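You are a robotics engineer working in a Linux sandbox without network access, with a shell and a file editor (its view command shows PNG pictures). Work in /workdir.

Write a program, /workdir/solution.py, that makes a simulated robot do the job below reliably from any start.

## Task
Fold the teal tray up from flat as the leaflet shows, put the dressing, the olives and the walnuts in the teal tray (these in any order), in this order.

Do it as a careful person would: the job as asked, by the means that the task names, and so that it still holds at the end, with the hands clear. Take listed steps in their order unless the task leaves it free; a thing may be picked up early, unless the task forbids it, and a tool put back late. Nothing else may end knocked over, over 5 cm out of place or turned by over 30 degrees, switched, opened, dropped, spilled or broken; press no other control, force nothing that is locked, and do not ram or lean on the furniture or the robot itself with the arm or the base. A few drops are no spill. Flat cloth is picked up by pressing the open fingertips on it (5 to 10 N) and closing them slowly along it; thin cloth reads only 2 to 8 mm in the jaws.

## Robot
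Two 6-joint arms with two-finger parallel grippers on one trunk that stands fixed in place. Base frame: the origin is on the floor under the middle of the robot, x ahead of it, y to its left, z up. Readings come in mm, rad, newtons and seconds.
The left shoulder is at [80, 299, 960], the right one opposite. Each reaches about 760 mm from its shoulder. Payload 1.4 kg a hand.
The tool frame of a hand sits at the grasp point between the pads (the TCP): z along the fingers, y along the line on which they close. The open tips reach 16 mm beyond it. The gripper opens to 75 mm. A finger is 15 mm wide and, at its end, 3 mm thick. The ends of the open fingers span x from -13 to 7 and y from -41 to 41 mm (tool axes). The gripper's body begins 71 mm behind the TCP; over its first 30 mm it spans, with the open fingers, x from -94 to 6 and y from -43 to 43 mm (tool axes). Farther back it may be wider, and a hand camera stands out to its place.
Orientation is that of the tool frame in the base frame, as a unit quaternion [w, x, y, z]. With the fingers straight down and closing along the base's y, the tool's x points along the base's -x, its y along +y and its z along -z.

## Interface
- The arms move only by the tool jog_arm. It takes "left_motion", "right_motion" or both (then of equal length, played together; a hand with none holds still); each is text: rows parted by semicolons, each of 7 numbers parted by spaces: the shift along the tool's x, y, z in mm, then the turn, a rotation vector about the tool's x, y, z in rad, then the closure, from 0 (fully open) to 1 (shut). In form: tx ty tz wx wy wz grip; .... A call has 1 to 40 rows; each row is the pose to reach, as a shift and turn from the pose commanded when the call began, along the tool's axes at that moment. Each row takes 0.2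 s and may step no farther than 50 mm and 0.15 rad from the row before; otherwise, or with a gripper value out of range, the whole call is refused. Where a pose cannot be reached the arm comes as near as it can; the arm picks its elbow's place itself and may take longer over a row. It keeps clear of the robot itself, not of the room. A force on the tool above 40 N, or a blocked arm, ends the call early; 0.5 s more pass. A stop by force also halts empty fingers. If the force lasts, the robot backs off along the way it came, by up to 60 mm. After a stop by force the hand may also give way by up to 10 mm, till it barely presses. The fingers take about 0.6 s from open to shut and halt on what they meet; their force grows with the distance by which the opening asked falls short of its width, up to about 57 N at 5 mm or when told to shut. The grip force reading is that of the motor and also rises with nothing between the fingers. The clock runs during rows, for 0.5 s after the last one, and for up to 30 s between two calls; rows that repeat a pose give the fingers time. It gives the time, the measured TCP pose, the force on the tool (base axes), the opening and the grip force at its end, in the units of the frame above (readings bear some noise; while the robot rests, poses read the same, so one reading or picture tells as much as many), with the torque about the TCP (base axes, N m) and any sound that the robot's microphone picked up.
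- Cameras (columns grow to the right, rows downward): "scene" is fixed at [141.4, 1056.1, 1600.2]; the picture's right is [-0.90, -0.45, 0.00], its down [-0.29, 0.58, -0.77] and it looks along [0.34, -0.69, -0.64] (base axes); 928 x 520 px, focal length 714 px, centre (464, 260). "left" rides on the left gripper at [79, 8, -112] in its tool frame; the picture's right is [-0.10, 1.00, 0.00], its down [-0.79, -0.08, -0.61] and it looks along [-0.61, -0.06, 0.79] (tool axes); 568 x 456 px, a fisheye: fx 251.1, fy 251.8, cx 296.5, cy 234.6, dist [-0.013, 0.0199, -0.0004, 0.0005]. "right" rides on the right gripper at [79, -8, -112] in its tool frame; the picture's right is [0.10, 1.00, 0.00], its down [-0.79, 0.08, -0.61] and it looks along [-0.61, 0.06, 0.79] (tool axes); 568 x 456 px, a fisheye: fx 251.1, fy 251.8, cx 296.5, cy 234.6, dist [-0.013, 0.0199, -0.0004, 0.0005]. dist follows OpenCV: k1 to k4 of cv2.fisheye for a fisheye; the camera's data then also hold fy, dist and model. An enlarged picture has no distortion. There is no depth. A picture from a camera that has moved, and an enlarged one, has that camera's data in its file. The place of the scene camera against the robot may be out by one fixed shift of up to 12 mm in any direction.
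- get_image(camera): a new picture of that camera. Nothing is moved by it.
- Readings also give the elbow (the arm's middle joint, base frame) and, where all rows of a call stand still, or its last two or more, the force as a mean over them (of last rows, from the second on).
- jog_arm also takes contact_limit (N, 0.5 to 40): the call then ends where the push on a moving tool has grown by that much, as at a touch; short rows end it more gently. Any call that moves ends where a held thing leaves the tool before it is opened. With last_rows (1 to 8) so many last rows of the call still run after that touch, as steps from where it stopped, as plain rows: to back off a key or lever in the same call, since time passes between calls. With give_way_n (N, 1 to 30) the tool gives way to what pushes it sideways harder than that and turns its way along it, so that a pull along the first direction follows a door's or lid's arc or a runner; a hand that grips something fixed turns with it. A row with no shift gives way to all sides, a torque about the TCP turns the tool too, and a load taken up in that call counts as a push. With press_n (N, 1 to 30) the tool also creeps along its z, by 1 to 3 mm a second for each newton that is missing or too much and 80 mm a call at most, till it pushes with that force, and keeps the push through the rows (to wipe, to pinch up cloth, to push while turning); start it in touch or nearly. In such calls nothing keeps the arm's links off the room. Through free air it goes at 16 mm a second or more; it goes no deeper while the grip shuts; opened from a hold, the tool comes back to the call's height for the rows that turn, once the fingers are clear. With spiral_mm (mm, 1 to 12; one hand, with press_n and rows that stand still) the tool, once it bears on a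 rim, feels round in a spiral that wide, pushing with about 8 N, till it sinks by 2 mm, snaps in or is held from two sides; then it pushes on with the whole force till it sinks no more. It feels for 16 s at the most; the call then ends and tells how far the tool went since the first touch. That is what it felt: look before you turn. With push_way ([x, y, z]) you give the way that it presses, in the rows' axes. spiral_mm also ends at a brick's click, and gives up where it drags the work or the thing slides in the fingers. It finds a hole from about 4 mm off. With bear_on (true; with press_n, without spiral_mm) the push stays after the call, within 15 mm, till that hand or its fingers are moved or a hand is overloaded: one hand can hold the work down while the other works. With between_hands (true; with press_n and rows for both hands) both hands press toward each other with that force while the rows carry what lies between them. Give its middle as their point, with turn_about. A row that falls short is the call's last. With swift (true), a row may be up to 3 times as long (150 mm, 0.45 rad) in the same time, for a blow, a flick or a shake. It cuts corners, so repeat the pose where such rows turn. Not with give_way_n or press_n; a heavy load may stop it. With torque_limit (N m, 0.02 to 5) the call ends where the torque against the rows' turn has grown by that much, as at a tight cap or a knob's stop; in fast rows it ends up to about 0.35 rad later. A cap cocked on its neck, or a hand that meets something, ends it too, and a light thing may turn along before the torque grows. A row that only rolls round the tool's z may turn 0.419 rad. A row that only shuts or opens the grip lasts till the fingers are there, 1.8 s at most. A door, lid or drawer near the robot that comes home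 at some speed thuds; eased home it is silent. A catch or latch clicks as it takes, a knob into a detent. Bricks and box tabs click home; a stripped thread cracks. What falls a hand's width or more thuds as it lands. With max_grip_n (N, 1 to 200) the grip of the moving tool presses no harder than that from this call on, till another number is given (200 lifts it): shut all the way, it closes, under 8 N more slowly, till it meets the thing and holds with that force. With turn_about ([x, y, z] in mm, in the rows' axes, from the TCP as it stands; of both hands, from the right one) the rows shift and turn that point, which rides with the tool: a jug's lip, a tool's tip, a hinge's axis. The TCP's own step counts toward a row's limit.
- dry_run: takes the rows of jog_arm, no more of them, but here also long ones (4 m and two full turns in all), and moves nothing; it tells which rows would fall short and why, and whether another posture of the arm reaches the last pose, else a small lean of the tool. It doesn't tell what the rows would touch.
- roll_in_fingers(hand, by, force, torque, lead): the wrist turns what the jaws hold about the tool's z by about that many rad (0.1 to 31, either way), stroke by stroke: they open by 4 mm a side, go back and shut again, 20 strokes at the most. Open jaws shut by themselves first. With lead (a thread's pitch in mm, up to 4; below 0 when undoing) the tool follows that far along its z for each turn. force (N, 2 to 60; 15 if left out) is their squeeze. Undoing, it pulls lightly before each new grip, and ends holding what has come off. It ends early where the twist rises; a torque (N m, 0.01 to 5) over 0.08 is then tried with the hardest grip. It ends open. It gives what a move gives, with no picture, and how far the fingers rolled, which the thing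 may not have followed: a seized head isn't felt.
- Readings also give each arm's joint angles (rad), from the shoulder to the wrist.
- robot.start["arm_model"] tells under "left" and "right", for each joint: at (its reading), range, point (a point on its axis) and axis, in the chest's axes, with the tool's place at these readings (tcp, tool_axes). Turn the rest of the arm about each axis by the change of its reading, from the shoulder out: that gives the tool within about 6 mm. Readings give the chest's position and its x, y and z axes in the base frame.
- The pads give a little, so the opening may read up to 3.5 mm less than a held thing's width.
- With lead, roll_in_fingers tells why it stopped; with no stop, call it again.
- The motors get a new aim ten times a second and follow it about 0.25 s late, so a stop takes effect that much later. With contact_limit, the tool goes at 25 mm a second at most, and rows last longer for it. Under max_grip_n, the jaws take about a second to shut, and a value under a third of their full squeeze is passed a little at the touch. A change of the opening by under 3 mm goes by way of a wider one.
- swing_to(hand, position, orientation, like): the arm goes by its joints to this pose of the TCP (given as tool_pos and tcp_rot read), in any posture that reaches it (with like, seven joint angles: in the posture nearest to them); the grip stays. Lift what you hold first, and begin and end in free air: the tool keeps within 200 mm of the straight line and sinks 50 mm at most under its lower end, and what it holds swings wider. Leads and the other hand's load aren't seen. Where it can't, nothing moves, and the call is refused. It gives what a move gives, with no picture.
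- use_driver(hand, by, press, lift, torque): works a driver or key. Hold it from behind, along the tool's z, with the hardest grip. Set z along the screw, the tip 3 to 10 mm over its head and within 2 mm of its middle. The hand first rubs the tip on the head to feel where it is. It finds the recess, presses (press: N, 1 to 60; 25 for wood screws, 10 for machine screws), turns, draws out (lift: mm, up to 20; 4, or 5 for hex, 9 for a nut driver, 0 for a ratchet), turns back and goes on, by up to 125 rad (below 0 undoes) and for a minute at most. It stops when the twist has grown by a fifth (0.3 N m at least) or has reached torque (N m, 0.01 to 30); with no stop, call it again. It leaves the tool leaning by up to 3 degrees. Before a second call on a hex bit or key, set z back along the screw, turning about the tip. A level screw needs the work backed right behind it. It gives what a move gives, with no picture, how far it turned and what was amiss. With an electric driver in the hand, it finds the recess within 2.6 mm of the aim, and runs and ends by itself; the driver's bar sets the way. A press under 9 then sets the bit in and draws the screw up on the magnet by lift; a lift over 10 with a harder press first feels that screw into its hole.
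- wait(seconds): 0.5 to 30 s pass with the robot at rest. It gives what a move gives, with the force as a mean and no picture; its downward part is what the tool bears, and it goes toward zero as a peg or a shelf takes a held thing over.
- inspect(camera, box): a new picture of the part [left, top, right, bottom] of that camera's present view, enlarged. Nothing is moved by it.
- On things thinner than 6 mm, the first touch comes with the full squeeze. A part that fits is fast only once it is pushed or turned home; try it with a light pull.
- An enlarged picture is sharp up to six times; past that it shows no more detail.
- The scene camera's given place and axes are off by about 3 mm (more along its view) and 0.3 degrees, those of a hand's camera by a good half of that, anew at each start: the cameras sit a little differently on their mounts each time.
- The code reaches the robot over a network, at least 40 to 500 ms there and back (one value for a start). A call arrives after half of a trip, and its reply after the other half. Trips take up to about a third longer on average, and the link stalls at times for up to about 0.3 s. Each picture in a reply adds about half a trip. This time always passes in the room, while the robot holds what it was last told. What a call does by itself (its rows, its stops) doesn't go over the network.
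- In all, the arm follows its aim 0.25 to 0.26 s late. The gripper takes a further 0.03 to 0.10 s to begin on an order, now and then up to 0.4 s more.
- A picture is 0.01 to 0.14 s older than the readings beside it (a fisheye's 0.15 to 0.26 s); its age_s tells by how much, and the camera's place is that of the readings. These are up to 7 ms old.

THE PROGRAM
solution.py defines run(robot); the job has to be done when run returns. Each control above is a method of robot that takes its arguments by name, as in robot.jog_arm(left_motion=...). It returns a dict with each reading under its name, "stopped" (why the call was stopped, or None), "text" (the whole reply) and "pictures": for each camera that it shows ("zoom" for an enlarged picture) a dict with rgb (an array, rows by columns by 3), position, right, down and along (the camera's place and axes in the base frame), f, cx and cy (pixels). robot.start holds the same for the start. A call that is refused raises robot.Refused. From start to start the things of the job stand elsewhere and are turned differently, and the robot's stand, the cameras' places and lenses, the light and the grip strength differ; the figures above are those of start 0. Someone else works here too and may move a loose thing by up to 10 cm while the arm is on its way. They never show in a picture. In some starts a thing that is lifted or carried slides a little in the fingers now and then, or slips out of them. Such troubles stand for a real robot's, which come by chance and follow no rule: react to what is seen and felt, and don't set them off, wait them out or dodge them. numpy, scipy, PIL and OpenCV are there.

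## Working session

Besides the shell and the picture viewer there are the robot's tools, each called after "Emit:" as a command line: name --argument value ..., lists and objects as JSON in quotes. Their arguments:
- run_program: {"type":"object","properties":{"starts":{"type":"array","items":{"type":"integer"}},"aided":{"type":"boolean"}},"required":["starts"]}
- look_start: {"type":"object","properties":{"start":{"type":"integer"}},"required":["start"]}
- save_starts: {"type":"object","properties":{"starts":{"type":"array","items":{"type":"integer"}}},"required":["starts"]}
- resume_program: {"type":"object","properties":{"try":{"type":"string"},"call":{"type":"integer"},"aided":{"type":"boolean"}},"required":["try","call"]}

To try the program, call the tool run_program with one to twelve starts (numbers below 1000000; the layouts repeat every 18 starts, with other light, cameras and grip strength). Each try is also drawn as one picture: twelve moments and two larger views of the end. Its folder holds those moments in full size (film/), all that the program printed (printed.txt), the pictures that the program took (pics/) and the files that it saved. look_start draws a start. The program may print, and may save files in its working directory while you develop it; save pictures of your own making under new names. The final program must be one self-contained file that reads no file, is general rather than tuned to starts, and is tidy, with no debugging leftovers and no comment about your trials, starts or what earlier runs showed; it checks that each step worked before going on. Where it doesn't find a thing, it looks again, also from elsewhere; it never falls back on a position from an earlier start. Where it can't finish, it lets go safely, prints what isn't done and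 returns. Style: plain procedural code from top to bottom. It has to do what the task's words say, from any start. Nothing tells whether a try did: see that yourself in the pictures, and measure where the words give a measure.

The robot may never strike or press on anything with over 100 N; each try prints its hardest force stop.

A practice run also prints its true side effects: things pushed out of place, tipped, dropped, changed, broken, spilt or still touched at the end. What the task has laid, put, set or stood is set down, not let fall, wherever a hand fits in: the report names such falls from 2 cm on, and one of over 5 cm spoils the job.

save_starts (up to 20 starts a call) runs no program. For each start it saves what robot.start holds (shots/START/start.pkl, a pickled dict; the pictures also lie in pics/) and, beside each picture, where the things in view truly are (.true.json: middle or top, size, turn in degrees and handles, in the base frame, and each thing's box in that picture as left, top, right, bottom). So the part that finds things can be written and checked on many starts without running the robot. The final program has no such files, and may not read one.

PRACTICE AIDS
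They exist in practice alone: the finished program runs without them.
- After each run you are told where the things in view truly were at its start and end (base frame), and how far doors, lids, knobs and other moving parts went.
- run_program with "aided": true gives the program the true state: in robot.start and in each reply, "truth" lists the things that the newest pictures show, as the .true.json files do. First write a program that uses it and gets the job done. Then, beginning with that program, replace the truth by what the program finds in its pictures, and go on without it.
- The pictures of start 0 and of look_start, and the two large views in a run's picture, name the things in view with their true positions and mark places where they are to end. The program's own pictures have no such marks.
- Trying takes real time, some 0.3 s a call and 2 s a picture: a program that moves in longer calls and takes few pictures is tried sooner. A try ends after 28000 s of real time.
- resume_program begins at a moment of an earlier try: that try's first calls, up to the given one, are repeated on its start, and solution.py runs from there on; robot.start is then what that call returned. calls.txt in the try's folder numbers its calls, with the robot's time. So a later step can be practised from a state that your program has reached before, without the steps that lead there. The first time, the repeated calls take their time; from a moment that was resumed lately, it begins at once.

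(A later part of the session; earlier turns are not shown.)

```bash
cd /workdir/dev; ls; cat lib.py; cat mk.sh
```

```text
caps.npy
col.py
e1.py
e10.py
e11.py
e12.py
e13.py
e14.py
e15.py
e16.py
e17.py
e18.py
e19.py
e2.py
e20.py
e21.py
e22.py
e23.py
e24.py
e25.py
e26.py
e27.py
e28.py
e3.py
e4.py
e5.py
e6.py
e7.py
e8.py
e9.py
feas.py
fitc.py
fitc2.py
fitc3.py
fitc4.py
fitk.py
lay.py
lib.py
mk.sh
old_crease.py
ortho.py
probeD.pkl
st.py
t1.py
t2.py
t3.py
vis.py
w.py
import numpy as np, cv2, json, pickle, re
from scipy.spatial.transform import Rotation as Rot
np.set_printoptions(precision=1,suppress=True,linewidth=200)
A=np.array
def unit(v): v=A(v,float); return v/np.linalg.norm(v)
def rv(v): return cv2.Rodrigues(A(v,float))[0]
def lg(R): return Rot.from_matrix(R).as_rotvec()
def pose(p,R):
    T=np.eye(4); T[:3,:3]=R; T[:3,3]=p; return T
def axes(z,x=None,y=None):
    z=unit(z)
    if x is not None:
        y=unit(np.cross(z,x)); x=np.cross(y,z)
    else:
        x=unit(np.cross(y,z)); y=np.cross(z,x)
    return np.stack([x,y,z],1)
def Rx(d): return rv([np.radians(d),0,0])
def Ry(d): return rv([0,np.radians(d),0])
def Rz(d): return rv([0,0,np.radians(d)])
def tr(x,y,z): return pose([x,y,z],np.eye(3))
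inv=np.linalg.inv
DOWN=np.diag([-1.,1,-1])
def qpose(r,h):
    w,x,y,z=r[h+'_tcp_rot']; return pose(r[h+'_tool_pos'],Rot.from_quat([x,y,z,w]).as_matrix())
J=[0,1,3,4,5,6]
class Arm:
    def __init__(s,m,chest=(0,0,960)):
        s.at=A(m['at'])[J]; s.rng=A(m['range'])[J]; s.pt=A(m['point'])[J]+chest; s.ax=A(m['axis'])[J]
        s.ax/=np.linalg.norm(s.ax,axis=1)[:,None]
        s.T0=pose(A(m['tcp'])+chest,Rot.from_matrix(A(m['tool_axes']).T).as_matrix())
    def fk(s,q):
        R=np.eye(3);t=np.zeros(3);P=[];X=[]
        for i in range(6):
            p=R@s.pt[i]+t; a=R@s.ax[i]; P.append(p);X.append(a)
            D=rv(a*(q[i]-s.at[i])); R=D@R; t=D@(t-p)+p
        return pose(t,R)@s.T0,A(P),A(X)
    def ik(s,T,q=None,n=60):
        q=s.at.copy() if q is None else A(q,float)
        for k in range(n):
            F,P,X=s.fk(q)
            e=np.r_[T[:3,3]-F[:3,3],200*cv2.Rodrigues(T[:3,:3]@F[:3,:3].T)[0].ravel()]
            if np.linalg.norm(e)<0.05: break
            Jm=np.r_[np.cross(X,F[:3,3]-P).T,200*X.T]
            dq=np.linalg.solve(Jm.T@Jm+25*np.eye(6),Jm.T@e)
            dq*=min(1,0.4/np.abs(dq).max())
            q=np.clip(q+dq,s.rng[:,0],s.rng[:,1])
        return q,np.linalg.norm(e)
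def project(c,P):
    d=A(P,float)-c['position']; x=d@c['right']; y=d@c['down']; z=d@c['along']
    if c.get('model')=='fisheye':
        r=np.hypot(x,y)+1e-9; t=np.arctan2(r,z); k=c['dist']; td=t*(1+k[0]*t**2+k[1]*t**4+k[2]*t**6+k[3]*t**8)
        return np.stack([c['cx']+c['f']*td*x/r,c['cy']+c['fy']*td*y/r],-1)
    return np.stack([c['cx']+c['f']*x/z,c['cy']+c['f']*y/z],-1)
class S: pass
def init(robot):
    S.robot=robot; S.r=robot.start; S.scene=robot.start['pictures'].get('scene') 
    S.cmd={h:qpose(S.r,h) for h in('left','right')}
    S.grip={h:0. if S.r[h+'_finger_gap']>70 else 1. if S.r[h+'_finger_gap']<4 else 1-S.r[h+'_finger_gap']/75 for h in('left','right')}
    S.truth=robot.start.get('truth')
    S.model=robot.start.get('arm_model',MODEL); S.arm={h:Arm(S.model[h]) for h in('left','right')}
def took(r):
    if 'left_tool_pos' in r: S.r=r
    if r.get('truth'): S.truth=r['truth']
    return r
def meas(h): return qpose(S.r,h)
def interp(Ta,Tb,f):
    return pose(Ta[:3,3]*(1-f)+Tb[:3,3]*f,Ta[:3,:3]@rv(lg(Ta[:3,:3].T@Tb[:3,:3])*f))
def go(left=None,right=None,step=30,turn=0.12,hold=0,**kw):
    """each hand: list of poses or (pose,grip)"""
    paths={h:(p if isinstance(p,list) else [p]) for h,p in(('left',left),('right',right)) if p is not None}
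    n=max(len(p) for p in paths.values()); rows={h:[] for h in paths}
    cur={h:(S.cmd[h],S.grip[h]) for h in paths}
    for i in range(n):
        nxt={}
        for h,p in paths.items():
            e=p[min(i,len(p)-1)]
            nxt[h]=(cur[h][0] if e[0] is None else e[0],e[1]) if isinstance(e,tuple) else (e,cur[h][1])
        m=1
        for h in paths:
            D=inv(cur[h][0])@nxt[h][0]
            m=max(m,int(np.ceil(np.linalg.norm(D[:3,3])/step)),int(np.ceil(np.linalg.norm(lg(D[:3,:3]))/turn)))
        for k in range(1,m+1):
            for h in paths: rows[h].append((interp(cur[h][0],nxt[h][0],k/m),cur[h][1]+(nxt[h][1]-cur[h][1])*k/m))
        cur=nxt
    for h in paths: rows[h]+=[rows[h][-1]]*hold
    N=len(next(iter(rows.values())))
    i=0
    while i<N:
        j=min(N,i+40)
        for h in paths:
            for k in range(i,j):
                if np.linalg.norm(lg(S.cmd[h][:3,:3].T@rows[h][k][0][:3,:3]))>1.2: j=max(k,i+1); break
        args={}
        for h in paths:
            I=inv(S.cmd[h]); L=[]
            for T,g in rows[h][i:j]:
                D=I@T; L.append(' '.join('%.2f'%v for v in D[:3,3])+' '+' '.join('%.5f'%v for v in lg(D[:3,:3]))+' %.3f'%g)
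            args[h+'_motion']='; '.join(L)
        r=took(S.robot.jog_arm(**args,**kw))
        for h in paths: S.cmd[h],S.grip[h]=rows[h][j-1]
        for h in paths: LOG.append((h,S.cmd[h],meas(h),joints(h),S.r[h+'_wrist_force'],S.r[h+'_moment'],r['stopped']))
        extra=[l for l in r['text'].split('\n') if not l.startswith(('left_','right_','chest','time_s','left joints','right joints','stops so far'))]
        if extra: print('   !',extra)
        if r['stopped']:
            for h in paths: S.cmd[h]=meas(h)
            return r
        m=re.search(r'out of reach.*?row (\d+)',r['text'])
        if m:
            for h in paths: S.cmd[h],S.grip[h]=rows[h][i+int(m.group(1))-1]
            return r
        i=j
    return r
def show(h,tag=''):
    M=meas(h); C=S.cmd[h]
    print(tag,h[0],'t',S.r['time_s'],'p',M[:3,3],'m-c',M[:3,3]-C[:3,3],np.degrees(lg(M[:3,:3]@C[:3,:3].T)),'F',S.r[h+'_wrist_force'],'gap',S.r[h+'_finger_gap'])
def pic(cam): return took(S.robot.get_image(camera=cam))['pictures'][cam]
def zoom(P,half=60):
    if S.scene is None: S.scene=pic('scene')
    c=S.scene; q=project(c,P); s=half*c['f']/np.linalg.norm(A(P)-c['position'])
    b=[max(0,q[0]-s*1.78),max(0,q[1]-s),min(927,q[0]+s*1.78),min(519,q[1]+s)]
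    return took(S.robot.inspect(camera='scene',box=[int(v) for v in b]))['pictures']['zoom']
def thing(n):
    for t in S.truth:
        if t['name']==n: return t
def angles():
    t=thing('teal tray')
    s=' '.join('%s=%.0f'%(''.join(w[0] for w in x['name'].split()[2:]),x['now']) for x in sorted(S.truth,key=lambda x:x['name']) if 'now' in x)
    return (str((t['centre'],t['yaw'],t['tilt'])) if t else '')+' '+s
def trayframe():
    t=thing('teal tray'); a=(t['yaw'])%180
    return pose([t['centre'][0],t['centre'][1],740.],Rz(a))
def tip(P,R,off=(-2,0,16)): return pose(A(P,float)-R@A(off,float),R)
def up(T,d): return tr(0,0,d)@T
def lean(az,deg,roll=0):
    """fingers lean by deg from straight down, pointing toward azimuth az; roll 0: camera beneath"""
    return Rz(az)@Ry(-deg)@DOWN@Rz(roll)
def swing(h,T):
    w=Rot.from_matrix(T[:3,:3]).as_quat()
    took(S.robot.swing_to(hand=h,position=[float(v) for v in T[:3,3]],orientation=[float(w[3]),float(w[0]),float(w[1]),float(w[2])]))
    S.cmd[h]=T

LOG=[]
KP=A([400,400,400,17,15,11.])*1000
def joints(h): return A(S.r[h+'_joint angles'])[J]
def loaded(h,T,F,off=(-2,0,16)):
    """the command that leaves the hand at T while its point off presses with F"""
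    arm=S.arm[h]; q,e=arm.ik(T,joints(h)); F0,P,X=arm.fk(q); p=F0[:3,:3]@A(off,float)+F0[:3,3]
    return arm.fk(q+np.cross(X,p-P)@A(F,float)/KP)[0]@inv(F0)@T
def savelog(): pickle.dump((LOG,S.model),open('log.pkl','wb'))
MODEL={'left': {'at': [0.68818, 0.13422, 0.0, 1.54409, 1.46311, 1.56731, 0.68557], 'range': [[-2.58309, 3.01942], [-1.53589, 2.05949], [0.0, 0.0], [0.03491, 3.05433], [-1.53589, 1.53589], [0.03491, 3.10669], [-2.05949, 2.05949]], 'point': [[60.0, 300.0, -40.9], [75.4, 287.3, 0.0], [75.4, 287.3, 0.0], [102.7, 264.8, 261.6], [295.9, 106.0, 295.0], [326.4, 81.0, 221.0], [295.8, 106.0, 185.7]], 'axis': [[0.0, 0.0, -1.0], [0.6351, 0.7724, 0.0], [0.0, 0.0, 0.0], [0.6351, 0.7724, 0.0], [0.6351, 0.7724, 0.0], [0.7724, -0.6351, 0.0002], [0.002, 0.0028, 1.0]], 'slides': [False, False, False, False, False, False, False], 'tcp': [251.5, 105.7, 54.8], 'tool_axes': [[-1.0, 0.0027, 0.002], [0.0026, 1.0, -0.0028], [-0.002, -0.0028, -1.0]]}, 'right': {'at': [-0.58922, 0.07854, 0.0, 1.68599, 1.37445, 1.57795, -0.58661], 'range': [[-2.58309, 3.01942], [-1.53589, 2.05949], [0.0, 0.0], [0.03491, 3.05433], [-1.53589, 1.53589], [0.03491, 3.10669], [-2.05949, 2.05949]], 'point': [[60.0, -300.0, -40.9], [76.6, -311.1, 0.0], [76.6, -311.1, 0.0], [93.9, -322.6, 263.2], [303.4, -462.6, 274.9], [336.3, -484.7, 201.0], [303.4, -463.0, 165.6]], 'axis': [[0.0, 0.0, 1.0], [0.5556, 0.8314, 0.0], [0.0, 0.0, 0.0], [0.5556, 0.8314, 0.0], [0.5556, 0.8314, 0.0], [-0.8314, 0.5556, -0.0027], [-0.0017, -0.0074, -1.0]], 'slides': [False, False, False, False, False, False, False], 'tcp': [259.2, -463.8, 34.7], 'tool_axes': [[-1.0, 0.0026, 0.0017], [0.0026, 1.0, -0.0074], [-0.0017, -0.0074, -1.0]]}}
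#!/bin/sh
cd /workdir/dev; cat "$@" > /workdir/solution.py; python3 -m py_compile /workdir/solution.py
```

```bash
cd /workdir/dev; cat vis.py st.py
```

```text
TH=1.5
def panels(a):
    """a: dict of angles in degrees; gives [(name, T, polygon, free-edge flags)] in the tray frame; polygons are flat (u,v)"""
    def hinge(p,ax,d): 
        R=rv(A(ax,float)*np.radians(d)); p=A([p[0],p[1],TH/2]); return pose(p-R@p,R)
    out=[('base',np.eye(4),[(105.3,46),(-105.3,46),(-105.3,-46),(105.3,-46)],[0,0,0,0])]
    for s in(1,-1):
        Tw=hinge((0,46*s),(s,0,0),a.get(('wall',s),0))
        out.append((('wall',s),Tw,[(103,46*s),(103,88*s),(-103,88*s),(-103,46*s)],[0,1,0,0]))
        for e in(1,-1):
            Te=Tw@hinge((103*e,0),(0,-e,0),a.get(('ear',e,s),0))
            out.append((('ear',e,s),Te,[(u*e,v*s) for u,v in[(103,48.3),(141,48.3),(145,52.3),(145,70.5),(120,85.5),(103,86.5)]],[1,1,1,1,1,0]))
        To=hinge((105.3*s,0),(0,-s,0),a.get(('outer',s),0))
        Tt=To@hinge((147.4*s,0),(0,-s,0),a.get(('top',s),0))
        Ti=Tt@hinge((152.1*s,0),(0,-s,0),a.get(('inner',s),0))
        out.append((('outer',s),To,[(105.3*s,47),(147.4*s,47),(147.4*s,-47),(105.3*s,-47)],[1,0,1,0]))
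        out.append((('top',s),Tt,[(147.4*s,44),(152.1*s,44),(152.1*s,-44),(147.4*s,-44)],[1,0,1,0]))
        out.append((('inner',s),Ti,[(u*s,v) for u,v in[(152.1,44),(192.8,41),(192.8,11),(192.8,-11),(192.8,-41),(152.1,-44)]],[1,1,0,1,1,0]))
    return out
def xf(T,P): return A(P,float)@T[:3,:3].T+T[:3,3]
def campose(c): return pose(c['position'],Rot.from_matrix(np.stack([c['right'],c['down'],c['along']],1)).as_matrix())
def tealmask(c):
    f=cv2.GaussianBlur(c['rgb'].astype(np.float32),(0,0),1.0)
    return (f[...,1]>1.28*f[...,0]+5)&(f[...,2]>0.95*f[...,0]+3)
def outline_samples(a,spacing=4):
    """points on the flat blank, their outward directions and their panel numbers"""
    P=[];N=[];K=[]
    for k,(name,T,poly,free) in enumerate(panels(a)):
        poly=A(poly,float); mid=poly.mean(0)
        for i in range(len(poly)):
            p,q=poly[i],poly[(i+1)%len(poly)]; L=np.linalg.norm(q-p)
            if L<6: continue
            n=A([q[1]-p[1],p[0]-q[0]])/L; n*=np.sign(n@(p-mid))
            for f in np.linspace(2/L,1-2/L,max(2,int(L/spacing))):
                P.append([*(p+(q-p)*f),TH/2]);N.append([*(q-p)/L,*n]);K.append(k)
    return A(P),A(N),A(K)
SAMP=outline_samples({})
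def drawmask(c,B,a,k=1):
    m=np.zeros(c['rgb'].shape[:2],np.uint8)
    for name,T,poly,free in panels(a):
        poly=A(poly,float); pts=np.concatenate([np.linspace(poly[i],poly[(i+1)%len(poly)],8,endpoint=False) for i in range(len(poly))])
        for z in(0,TH):
            q=project(c,xf(B@T,np.c_[pts,np.full(len(pts),z)]))
            cv2.fillPoly(m,[np.clip(q*16,-3e4,3e4).astype(np.int32)],1,shift=4)
    return m
def sample(img,q):
    return cv2.remap(img,q[...,0].astype(np.float32),q[...,1].astype(np.float32),cv2.INTER_LINEAR,borderMode=cv2.BORDER_CONSTANT,borderValue=0)
def edgepoints(c,B,a,reach):
    """silhouette points of the model, and the pixel where each is seen"""
    P,N,K=SAMP; Ts=A([B@p[1] for p in panels(a)])[K]
    X=lambda p:np.einsum('nij,nj->ni',Ts[:,:3,:3],p)+Ts[:,:3,3]
    z=np.zeros((len(P),1))
    q=project(c,X(P)); t=project(c,X(P+np.c_[N[:,:2],z]))-q; o=project(c,X(P+np.c_[N[:,2:],z]))-q; w=project(c,X(P+[0,0,1.]))-q
    n=np.c_[t[:,1],-t[:,0]]/(np.linalg.norm(t,axis=1)[:,None]+1e-9); n*=np.sign((n*o).sum(1))[:,None]
    side=np.sign((n*w).sum(1))*TH/2; P=P+np.c_[z,z,side]; q=q+w*side[:,None]
    m=drawmask(c,B,a).astype(np.float32)
    scale=c['f']/np.linalg.norm(X(P)-c['position'],axis=1)
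    ok=np.ones(len(P),bool)
    for d in(2.5,4,6): ok&=sample(m,(q+n*np.maximum(d,d*scale*0.8)[:,None])[None])[0]<0.01
    ok&=sample(m,(q-n*4)[None])[0]>0.5
    ok&=((X(P)-c['position'])@c['along']>10)
    P,K,q,n=P[ok],K[ok],q[ok],n[ok]
    if not len(P): return P,K,q,n
    if 'teal' not in c: c['teal']=tealmask(c).astype(np.float32); c['f32']=cv2.GaussianBlur(c['rgb'].astype(np.float32),(0,0),0.6)
    g=max(3,int(round(2.5*np.median(scale[ok]))))
    s=np.arange(-reach-g-2,reach+g+2.1); Q=q[:,None]+s[None,:,None]*n[:,None]
    teal=sample(c['teal'],Q)>0.5; col=sample(c['f32'],Q); red=col[...,0]
    i=np.arange(g+2,len(s)-g-2)
    rin=red[:,i-g]; rout=red[:,i+g]
    good=teal[:,i-g]&teal[:,i-g-1]&~teal[:,i+g]&~teal[:,i+g+1]&(rout>1.45*rin+6)&(col[:,i+g,1]>0.8*col[:,i-g,1])
    grad=(red[:,i+1]-red[:,i-1])/(rout-rin+1e-3)
    score=np.where(good,np.minimum(grad,1.0)*(rout-rin)/(rout+1)*(1-0.5*np.abs(s[i])/reach),0)
    j=score.argmax(1); r=np.arange(len(P)); ok=score[r,j]>0.08; j=i[j]
    ii=j[:,None]+np.arange(-2,3); gr=np.maximum(red[r[:,None],ii+1]-red[r[:,None],ii-1],0)**2+1e-6
    off=(gr*s[ii]).sum(1)/gr.sum(1)
    return P[ok],K[ok],(q+n*off[:,None])[ok],n[ok]
def fit(c,B,a={},free=(),prior=(30,30,10,0.08,0.08,0.2),reaches=(40,30,20,12,8,5,4,3),about=None):
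    """fit the tray's pose B (and the angles named in free) to one picture"""
    a=dict(a); B0=B.copy(); a0=dict(a); x=np.zeros(6+len(free)); sig=np.r_[prior,[25]*len(free)]
    o=B0[:3,3] if about is None else about
    def state(x):
        R=rv(x[3:6]); return pose(o+x[:3]-R@o,R)@B0,{**a0,**{k:a0.get(k,0)+v for k,v in zip(free,x[6:])}}
    for reach in reaches:
        P,K,q,n=edgepoints(c,*state(x),reach)
        if len(P)<8: return B0,a0,dict(n=0,rms=9,sd=sig)
        def res(x):
            Bx,ax=state(x); Ts=A([Bx@p[1] for p in panels(ax)])[K]
            return ((project(c,np.einsum('nij,nj->ni',Ts[:,:3,:3],P)+Ts[:,:3,3])-q)*n).sum(1)
        r=res(x); Jm=np.stack([(res(x+np.eye(len(x))[i]*sig[i]*1e-3)-r)/1e-3 for i in range(len(x))],1)
        dx=np.zeros(len(x))
        for sc in (reach,reach/2,reach/4,reach/5,reach/5):
            e=r+Jm@dx; s0=max(0.7,sc); w=1/(1+(e/s0)**2)**2/s0**2/4
            H=Jm.T@(Jm*w[:,None])+np.eye(len(x))
            dx=np.linalg.solve(H,-Jm.T@(w*r)-x/sig)
        x=x+dx*sig
    e=res(x); inl=np.abs(e)<1.5
    return *state(x),dict(n=int(inl.sum()),of=len(e),rms=round(float(np.sqrt(np.mean(e[inl]**2))),2),sd=np.sqrt(np.diag(inv(H)))*sig,q=q,inl=inl)
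def overlay(c,B,a,info=None,name=None,K=2):
    im=cv2.resize((255*(c['rgb']/255.)**0.7).astype(np.uint8),None,fx=K,fy=K,interpolation=cv2.INTER_CUBIC)
    for nm,T,poly,free in panels(a):
        poly=A(poly,float); pts=np.concatenate([np.linspace(poly[i],poly[(i+1)%len(poly)],8,endpoint=False) for i in range(len(poly))])
        q=project(c,xf(B@T,np.c_[pts,np.full(len(pts),TH/2)]))
        cv2.polylines(im,[np.clip(((q+0.5)*K-0.5)*16,-1e5,1e5).astype(np.int32)],True,(255,0,0),1,cv2.LINE_AA,shift=4)
    if info and 'q' in info:
        for p,k in zip(info['q'],info['inl']): cv2.circle(im,tuple(((p+0.5)*K).astype(int)),2,(255,255,0) if k else (255,0,255),-1)
    if name: cv2.imwrite(name,im[...,::-1])
    return im
S.w=32;S.B={};S.a={};S.known={}
def sync(*hs):
    for h in hs or('left','right'): S.cmd[h]=meas(h)
def look(h,free=(),tag=None,quiet=False,**kw):
    c=pic(h); B,a,info=fit(c,S.B[h],S.a,free,**kw); S.B[h]=B; S.a=a
    if not quiet or info["n"]<30 or info["rms"]>0.4: print("look",h,info['n'],info.get('of'),info['rms'],'tip in tray',xf(inv(B)@meas(h),[-2,0,16]),{k:round(a[k]) for k in free})
    if tag: overlay(c,B,a,info,'ov_%s.png'%tag)
    return B
def tshow(h,tag='',off=(-2,0,16)):
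    I=inv(S.B[h]); print(tag,h[0],'tip',xf(I@meas(h),off),'cmd',xf(I@S.cmd[h],off),'F',I[:3,:3]@S.r[h+'_wrist_force'],'gap',S.r[h+'_finger_gap'],angles()[:S.w] if S.truth else '')
def tang():
    """true angles keyed as in the model, for the frame S.B"""
    B=S.B['left']; out=S.known
    t=thing('teal tray')
    if t: B=pose([*t['centre'][:2],740],Rz(min((t['yaw'],t['yaw']+180),key=lambda y:-np.cos(np.radians(y))*B[0,0]-np.sin(np.radians(y))*B[1,0])))
    for x in S.truth:
        if 'now' in x:
            p=xf(inv(B),x['pivot']); n=x['name']; u,v=int(np.sign(p[0])),int(np.sign(p[1]))
            k=('ear',u,v) if 'ear' in n else ('outer',u) if 'outer' in n else ('top',u) if 'top' in n else ('inner',u) if 'inner' in n else ('wall',v)
            out[k]=x['now']
    return out
def angles():
    a=tang(); t=thing('teal tray'); g=lambda *k:'%.0f'%a[k] if k in a else '?'
    return '%s %s t%s| W %s %s | +e %s %s o%s t%s i%s | -e %s %s o%s t%s i%s'%(*(([int(v) for v in t['centre']],int(t['yaw']),t['tilt']) if t else '???'),g('wall',1),g('wall',-1),*[x for e in(1,-1) for x in(g('ear',e,1),g('ear',e,-1),g('outer',e),g('top',e),g('inner',e))])
TIP=A([-2,0,16.])
def glide(h,path,grip=None,speed=45,hold=2,**kw):
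    """smooth free move through the poses of path"""
    path=[S.cmd[h]]+(path if isinstance(path,list) else [path])
    L=np.r_[0,np.cumsum([max(np.linalg.norm(b[:3,3]-a[:3,3]),330*np.linalg.norm(lg(a[:3,:3].T@b[:3,:3])),1e-3) for a,b in zip(path,path[1:])])]
    n=int(np.ceil(L[-1]*1.5/speed))+1; rows=[]
    for f in np.arange(1,n+1)/n:
        s=L[-1]*f*f*(3-2*f); i=min(np.searchsorted(L,s,'right')-1,len(path)-2)
        rows.append((interp(path[i],path[i+1],(s-L[i])/(L[i+1]-L[i])),S.grip[h] if grip is None else grip))
    return go(**{h:rows},step=49,turn=0.148,hold=hold,**kw)
def at(h,u,v,z,R,off=TIP): return S.B[h]@tip([u,v,z],R,off)
def push(h,u,v,z,R,F,off=TIP): return loaded(h,at(h,u,v,z,R,off),S.B[h][:3,:3]@A(F,float),off)
def arrive(h,u,v,z,R,free=(),tol=2,off=TIP,**kw):
    for k in range(4):
        glide(h,at(h,u,v,z,R,off),**kw); sync(h); look(h,free,quiet=True)
        e=xf(inv(S.B[h])@meas(h),off)-[u,v,z]
        if np.linalg.norm(e)<tol: break
    return e
def yaw(B): return np.degrees(np.arctan2(B[1,0],B[0,0]))
def drag(goal):
    h='left'
    for k in range(3):
        B=S.B[h]; p=xf(B,[150,0,0]); r=np.hypot(p[0]-60,p[1]-300)
        R=lean(-90,np.clip((r-380)/4.5,0,35))
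        glide(h,at(h,150,0,70,R),grip=0.08); sync(h); look(h,quiet=True)
        arrive(h,150,0,12,R,tol=3); B=S.B[h]
        d=goal[:2]-B[:2,3]; a=90-yaw(B); print('drag',d,a)
        if np.linalg.norm(d)<12 and abs(a)<4: break
        go(left=[at(h,150,0,1.5,R),push(h,150,0,1.5,R,[0,0,-10])],step=5,hold=1); tshow(h)
        n=int(max(np.linalg.norm(d)/14,abs(a)/3.5))+2; rows=[]
        for f in np.arange(1,n+1)/n:
            f=f*f*(3-2*f); S.B[h]=pose(B[:3,3]+np.r_[d*f,0],Rz(a*f)@B[:3,:3]); rows.append(push(h,150,0,1.5,R,[0,0,-10]))
        go(left=rows,hold=1); tshow(h)
        go(left=[at(h,150,0,1.5,R),at(h,150,0,30,R)],step=10)
    glide(h,at(h,150,0,90,R),grip=1)
def hold(u,v,R,F=28):
    h='right'
    arrive(h,u,v,50,R,tol=30,grip=1); arrive(h,u,v,10,R,tol=4)
    go(right=[at(h,u,v,1.5,R)]+[push(h,u,v,1.5,R,[0,0,-F*f]) for f in(0.2,0.45,0.7,1)],step=40,hold=1); tshow(h,'hold')
def wallarc(s,u,R,angles,H,r=42,low=0):
    rows=[]
    for a in angles:
        c,n=np.cos(np.radians(a)),np.sin(np.radians(a)); Fc=min(a/5,2.5+a/60)
        rows.append(push('left',u,s*(46+r*c+2.3),r*n-low,R,[0,s*(-H*c-Fc*n),-H*n+Fc*c]))
    return rows
```

```bash
cd /workdir/dev; cat w.py e24.py e26.py e28.py
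```

```text
SIDE={'left':-1,'right':1}
OTHER={'left':'right','right':'left'}
OFF=A([4,0,16.5])
W=[('wall',1),('wall',-1)]
def cs(a): return np.cos(np.radians(a)),np.sin(np.radians(a))
def side(h,d): return lean(90+90*-SIDE[h],d)
def bend(h,N=30,H=9):
    """the other hand holds its wall flat, h swings the rest of the blank up about that wall's crease"""
    o=OTHER[h]; s=SIDE[h]; R=side(h,14 if s>0 else 20); Ro=side(o,36); u=-70 if s>0 else 80; uo=0 if s>0 else -18
    off=A([4,-2.2*s*np.sign(R[1,1]),16.5])
    a0=max(0,S.a.get(('wall',s),0)); b=max(0,S.a.get(('wall',-s),0)-2); top=60
    edge=92*A(cs(b))+42*A(cs(a0+b)); r=np.linalg.norm(edge); t0=np.degrees(np.arctan2(edge[1],edge[0]))
    low=max(0,edge[1]-12); k=low<2; low*=not k; v0=edge[0]-46+(edge[1]-low)*0.2
    glide(h,at(h,u,s*105,45,R,off),grip=1)
    arrive(o,uo,-s*64,45,Ro,off=OFF,free=W,tol=30,grip=1)
    arrive(o,uo,-s*64,8+b/2,Ro,off=OFF,free=W,tol=3)
    sync(h); look(h,W,quiet=True)
    arrive(h,u,s*(v0+3 if b<1 else 94),low+5,R,off=off,free=W,tol=1.5)
    z0=0
    P=lambda dv,z,Hn,Nn:push(h,u,s*(v0+dv),low+z+z0,R,[0,-s*Hn,-Nn*k],off)
    go(**{o:[at(o,uo,-s*64,1.5,Ro,OFF)]+[push(o,uo,-s*64,1.5,Ro,[0,s*5*f,-N*f],OFF) for f in(0.3,0.65,1)],h:[S.cmd[h],P(3,3,0,0),P(2,0,0,0),P(2,0,0,10)]},step=49)
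    if k: z0=np.clip(xf(inv(S.B[h])@meas(h),off)[2],-4,3)
    def arc(a,Hn):
        c,n=cs(a+t0); return push(h,u,s*(r*c-46),r*n-edge[1]+low+z0,R,[0,-s*Hn,0],off)
    f=1 if edge[1]<6 else 0.65
    go(**{h:[P(0,0,Hn*f,Nn*f) for Hn,Nn in[(5,7),(9,7),(13,7),(13,7),(9,10),(5,14),(5,14),(H,11)]]},step=49); tshow(h,'push',off)
    go(**{h:[P(0,0,H*f,6),P(0,0,H*f,2)]+[arc(a,H*f) for a in[0.7,2,4,6.5,9,12,15,*range(18,70,4)] if a+t0<top+2]},step=49); tshow(h,'top',off); dwell(4)
    go(**{h:[arc(top-t0-8,4),arc(top-t0-18,0),at(h,u,s*105,55,R,off)]},step=49)
    go(**{o:[at(o,uo,-s*64,1.5,Ro,OFF),at(o,uo,-s*64,8,Ro,OFF),at(o,uo,-s*66,30,Ro,OFF),at(o,s*40,-s*100,45,Ro,OFF)]},step=20,hold=1)
    print('rest',angles()[:32]); S.a.update(tang()); sync()
    for k in SIDE: look(k,W,quiet=True)
    print({k:round(S.a[k]) for k in W}); S.a.update(tang())
    return S.a[('wall',-s)]>13
def press(o,u,v,N=30,H=0,free=W,high=60,le=36):
    Ro=side(o,le)
    arrive(o,u,v,high,Ro,off=OFF,free=free,tol=5,grip=1)
    go(**{o:[at(o,u,v,z,Ro,OFF) for z in(high-10,30,12,5,1.5)]+[push(o,u,v,1.5,Ro,[0,H*f,-N*f],OFF) for f in(0.3,0.65,1)]},step=49); tshow(o,'press',OFF)
    S.pressed=u,v,Ro
def unpress(o,high=70):
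    u,v,Ro=S.pressed
    go(**{o:[at(o,u,v,1.5,Ro,OFF),at(o,u,v,8,Ro,OFF),at(o,u,v,high,Ro,OFF)]},step=20,hold=1)
def dwell(t): took(S.robot.wait(seconds=t))
def fold(h,N=30,top=155):
    """the other hand holds the base, h pushes its wall up and over"""
    o=OTHER[h]; s=SIDE[h]; tl=20*(s>0); R=Rx(-tl)@side(h,40); u=-s*55; uo=s*20; k=('wall',s)
    off=A([4,-2.2*s*np.sign(R[1,1]),16.5])
    glide(h,at(h,u-s*20,s*105,60,R,off),grip=1)
    press(o,uo,-s*16,N,s*4,le=39)
    sync(h); look(h,W,quiet=True)
    P=lambda v,z,H,N=0:push(h,u,s*v,z,R,[0,-s*H,-N],off)
    def spot(a):
        c,n=cs(a); z=np.clip(42*n-14,3,26); return 46+42*c+(42*n-z)*max(np.tan(np.radians(12-tl)),-c/n)+n,z
    rise=lambda a,f=1:P(*spot(a),f*min(9,(2.4+a/55)/cs(a)[1]+2))
    now=lambda:xf(inv(S.B[h])@meas(h),off)*[1,s,1]
    for t in range(2):
        a0=S.a[k]; v,z=spot(a0)
        arrive(h,u,s*(v+6),z,R,off=off,free=W,tol=3)
        go(**{h:[rise(a0,0.3),rise(a0,0.7),rise(a0)]+[rise(a) for a in np.r_[np.arange(a0+3,55,4),np.arange(max(58,a0+6),88,6)]]},step=49); tshow(h,'80',off)
        if now()[1]<68:
            go(**{h:[P(44,26,6),P(40,25,6,1),P(36,24,6,1),P(32,23,6,2),P(28,22,5.5,3),P(24,21,4.5,3)]},step=49,hold=1); tshow(h,'in',off)
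            more=0
            for i in range(3):
                if now()[1]<25: break
                more+=now()[1]-20; go(**{h:P(24-more,21,4.5,3)},step=4,hold=1); tshow(h,'more',off)
            z=1.5+(46-now()[1])*np.tan(np.radians(180-top))-3
            go(**{h:P(24-more,min(z,21),4.5,6)},step=2,hold=1); dwell(7); tshow(h,'top',off)
            go(**{h:[P(28,21,3,2),P(38,22,2),P(50,24,0)]},step=25)
        go(**{h:[at(h,u,s*75,32,R,off),at(h,u-s*10,s*75,60,R,off),at(h,u-s*20,s*10,75,R,off)]},step=25,hold=1)
        sync(h); S.a.update(tang()); look(h,W); print('rest',angles())
        S.a.update(tang())
        if S.a[k]>86: break
        glide(h,at(h,u-s*10,s*85,65,R,off))
    unpress(o)
MID=A([-2.5,0,16.5])
def grab(h,u,s,le,lift=0):
    R=side(h,le); v=s*(46+20*cs(S.a['wall',s])[0])
    arrive(h,u,v,62,R,off=MID,free=W,tol=4,grip=0.55)
    glide(h,at(h,u,v,12,R,MID),speed=25); go(**{h:(None,1)},hold=2); tshow(h,'grab',MID)
    S.lift=lift
    if lift:
        glide(h,up(S.cmd[h],lift),speed=10)
        for k in SIDE: S.B[k]=up(S.B[k],lift-2)
def letgo(h):
    if S.lift:
        glide(h,up(S.cmd[h],-S.lift),speed=10)
        for k in SIDE: S.B[k]=up(S.B[k],2-S.lift)
    go(**{h:(None,0.6)},hold=2); glide(h,up(S.cmd[h],55)); sync(h)
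def ears(h):
    o=OTHER[h]; e=-SIDE[h]; R=lean(-90,20); E=[('ear',e,1),('ear',e,-1)]
    P=lambda u,v,z=10:at(h,e*u,v,z,R,MID)
    glide(h,[up(S.cmd[h],15),P(133,0,75)],grip=1)
    for s in(1,-1):
        grab(o,-e*30,s,32,4)
        c,n=cs(min(0,S.a['ear',e,s])); u=103+32*c; v=72-32*n
        arrive(h,e*u,s*v,55,R,off=MID,free=W+E,tol=6)
        arrive(h,e*u,s*v,10,R,off=MID,free=W+E,tol=3)
        go(**{h:[P(135,s*62),P(134,s*40)]},step=5); tshow(h,'ear0',MID)
        go(**{h:[P(132,s*30),P(128,s*11)]},step=5); tshow(h,'ear1',MID); snap(h,half=150)
        go(**{h:[P(85,s*11)]},step=5); tshow(h,'ear2',MID); snap(h,half=150)
        go(**{h:[P(72,s*14),P(72,s*28)]},step=5,hold=1); dwell(2); tshow(h,'ear3',MID); snap(h,half=150)
        go(**{h:[P(74,s*10),P(74,s*10,60),P(120,0,70)]},step=15,hold=1)
        letgo(o)
        S.a.update(tang()); sync(h); look(h,W+E); print(angles()); S.a.update(tang())
def prebend(h,top=70):
    """h takes a long wall and tips the tray up on its own end, so that the table bends the flap"""
    o=OTHER[h]; e=-SIDE[h]; R=side(h,4); s=1; u=e*15
    glide(o,[up(S.cmd[o],60),at(o,-e*230,120,200,side(o,25),OFF)])
    arrive(h,u,s*48,70,R,off=MID,free=W,tol=4,grip=0.55)
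    glide(h,at(h,u,s*47,14,R,MID),speed=25); go(**{h:(None,1)},hold=3); tshow(h,'grip',MID); sync(h)
    T=S.cmd[h]; B=S.B[h]
    def P(a,z=3):
        D=B@tr(e*105,0,z)@pose([0,0,0],Ry(e*a))@tr(-e*105,0,0)@inv(B); return D@T
    glide(h,[P(0)]+[P(a) for a in np.linspace(8,top,9)],speed=25); dwell(5); tshow(h,'tipped',MID); pic('scene')
    glide(h,[P(a) for a in np.linspace(top-8,0,9)]+[T],speed=25); tshow(h,'down',MID)
    go(**{h:(None,0.6)},hold=2); glide(h,up(T,70)); S.a.update(tang()); sync(h); look(h,W+[('outer',e)]); print(angles())
def roll(h):
    o=OTHER[h]; e=-SIDE[h]; R0=lean(-90,15); F=[('outer',e)]
    def P(u,z,b,g):
        R=Ry(e*b)@R0; return at(h,e*u,0,z,R,A([-2.5,-e*np.sign(R[0,1])*g/2,16.5])),1-g/75
    c,n=cs(S.a['outer',e]); u0=105+88*c+16; z0=88*n-22
    glide(h,[up(S.cmd[h],30),P(130,100,0,42)[0]],grip=P(0,0,0,42)[1])
    glide(o,at(o,-e*30,48,110,side(o,32),OFF),grip=0.55); sync(o); look(o,F)
    grab(o,-e*30,1,32); S.a['wall',1]=90
    sync(h); look(h,F)
    glide(h,P(u0,90,22,42)[0]); sync(h); look(h,F,tag='r0')
    glide(h,P(u0,z0,22,42)[0])
    def rep(t,p=1):
        g=S.r[h+'_finger_gap']; snap(h,half=150) if p else 0; t in('up','45','90','105','125') or tshow(h,t,A([-2.5,-e*np.sign(R0[0,1])*g/2,16.5]))
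    go(**{h:[P(u0,z0,22,42),P(150,z0+14,22,42),P(125,70,22,42),P(104,75,22,42)]},step=8,hold=1); rep('up')
    go(**{h:[P(90,73,22,42),P(78,65,22,42)]},step=3,hold=1); rep('45')
    go(**{h:[P(71,54,22,42),P(69,43,22,42)]},step=3,hold=1); rep('90')
    go(**{h:[P(71,39,19,42),P(72,35,17,38.5)]},step=49,hold=2); rep('105')
    go(**{h:[P(74,30,14,35),P(77,26,12,31.5)]},step=49,hold=2); rep('125')
    go(**{h:[P(80,22,9,28),P(83,19,7,24.5)]},step=49,hold=2); rep('145')
    go(**{h:[P(87,15,5,21),P(90,12,3,17),P(94,11,0,13)]},step=49,hold=1); rep('near')
    go(**{h:(P(100,11,0,6)[0],1)},hold=3,max_grip_n=35); rep('shut')
    go(**{h:(P(100,3,0,6)[0],1)},step=2,hold=1); rep('seat')
    go(**{h:(P(100,12,0,6)[0],0.8)},hold=2,max_grip_n=200); rep('open')
    go(**{h:(P(100,12,0,6)[0],0.6)},hold=2); rep('open')
    glide(h,up(S.cmd[h],80)); letgo(o); rep('end')
SH=[]
def snap(h,off=(4,0,16.5),half=110):
    c=pic(h); q=project(c,xf(meas(h),off)).astype(int)
    im=np.pad(c['rgb'],((200,200),(200,200),(0,0)))[q[1]+200-int(half*.8):q[1]+200+int(half*.8),q[0]+200-half:q[0]+200+half]
    SH.append(cv2.resize((255*(im/255.)**0.7).astype(np.uint8),(375,300),interpolation=cv2.INTER_CUBIC))
    L=SH+[SH[0]*0]*(-len(SH)%4)
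    cv2.imwrite('z.png',np.vstack([np.hstack(L[i:i+4]) for i in range(0,len(L),4)])[...,::-1])
def resume(robot):
    init(robot); B=trayframe(); S.B={'left':B,'right':B}; S.a.update(tang())
def run(robot):
    resume(robot); S.w=64; sync(); S.grip['left']=0.6
    look('left',W,quiet=True)
    roll('left')
def run(robot):
    resume(robot); S.w=64; sync(); h='left'; S.grip[h]=1
    def rep(t): print(t,meas(h)[:3,3],S.r[h+'_wrist_force'],S.r[h+'_finger_gap'],S.r[h+'_gripper_force'],S.r['text'][-100:] if 'click' in S.r['text'] else '', (pic(h),angles()[:64])[1])
    T=S.cmd[h]
    for n in(12,7,4):
        go(left=T,hold=6,max_grip_n=n); rep(n)
    go(left=up(T,-6),step=1.5,hold=3,max_grip_n=6); rep('down')
    go(left=up(T,0),step=3,hold=1,max_grip_n=3); rep('up')
    go(left=up(T,-6),step=1.5,hold=3,max_grip_n=10); rep('down')
    q=project(pic(h),xf(meas(h),MID)).astype(int); took(S.robot.inspect(camera=h,box=[int(q[0]-70),int(q[1]-130),int(q[0]+70),int(q[1]+30)]))
    go(left=(T,0.7),hold=5,max_grip_n=200); rep('open')
```

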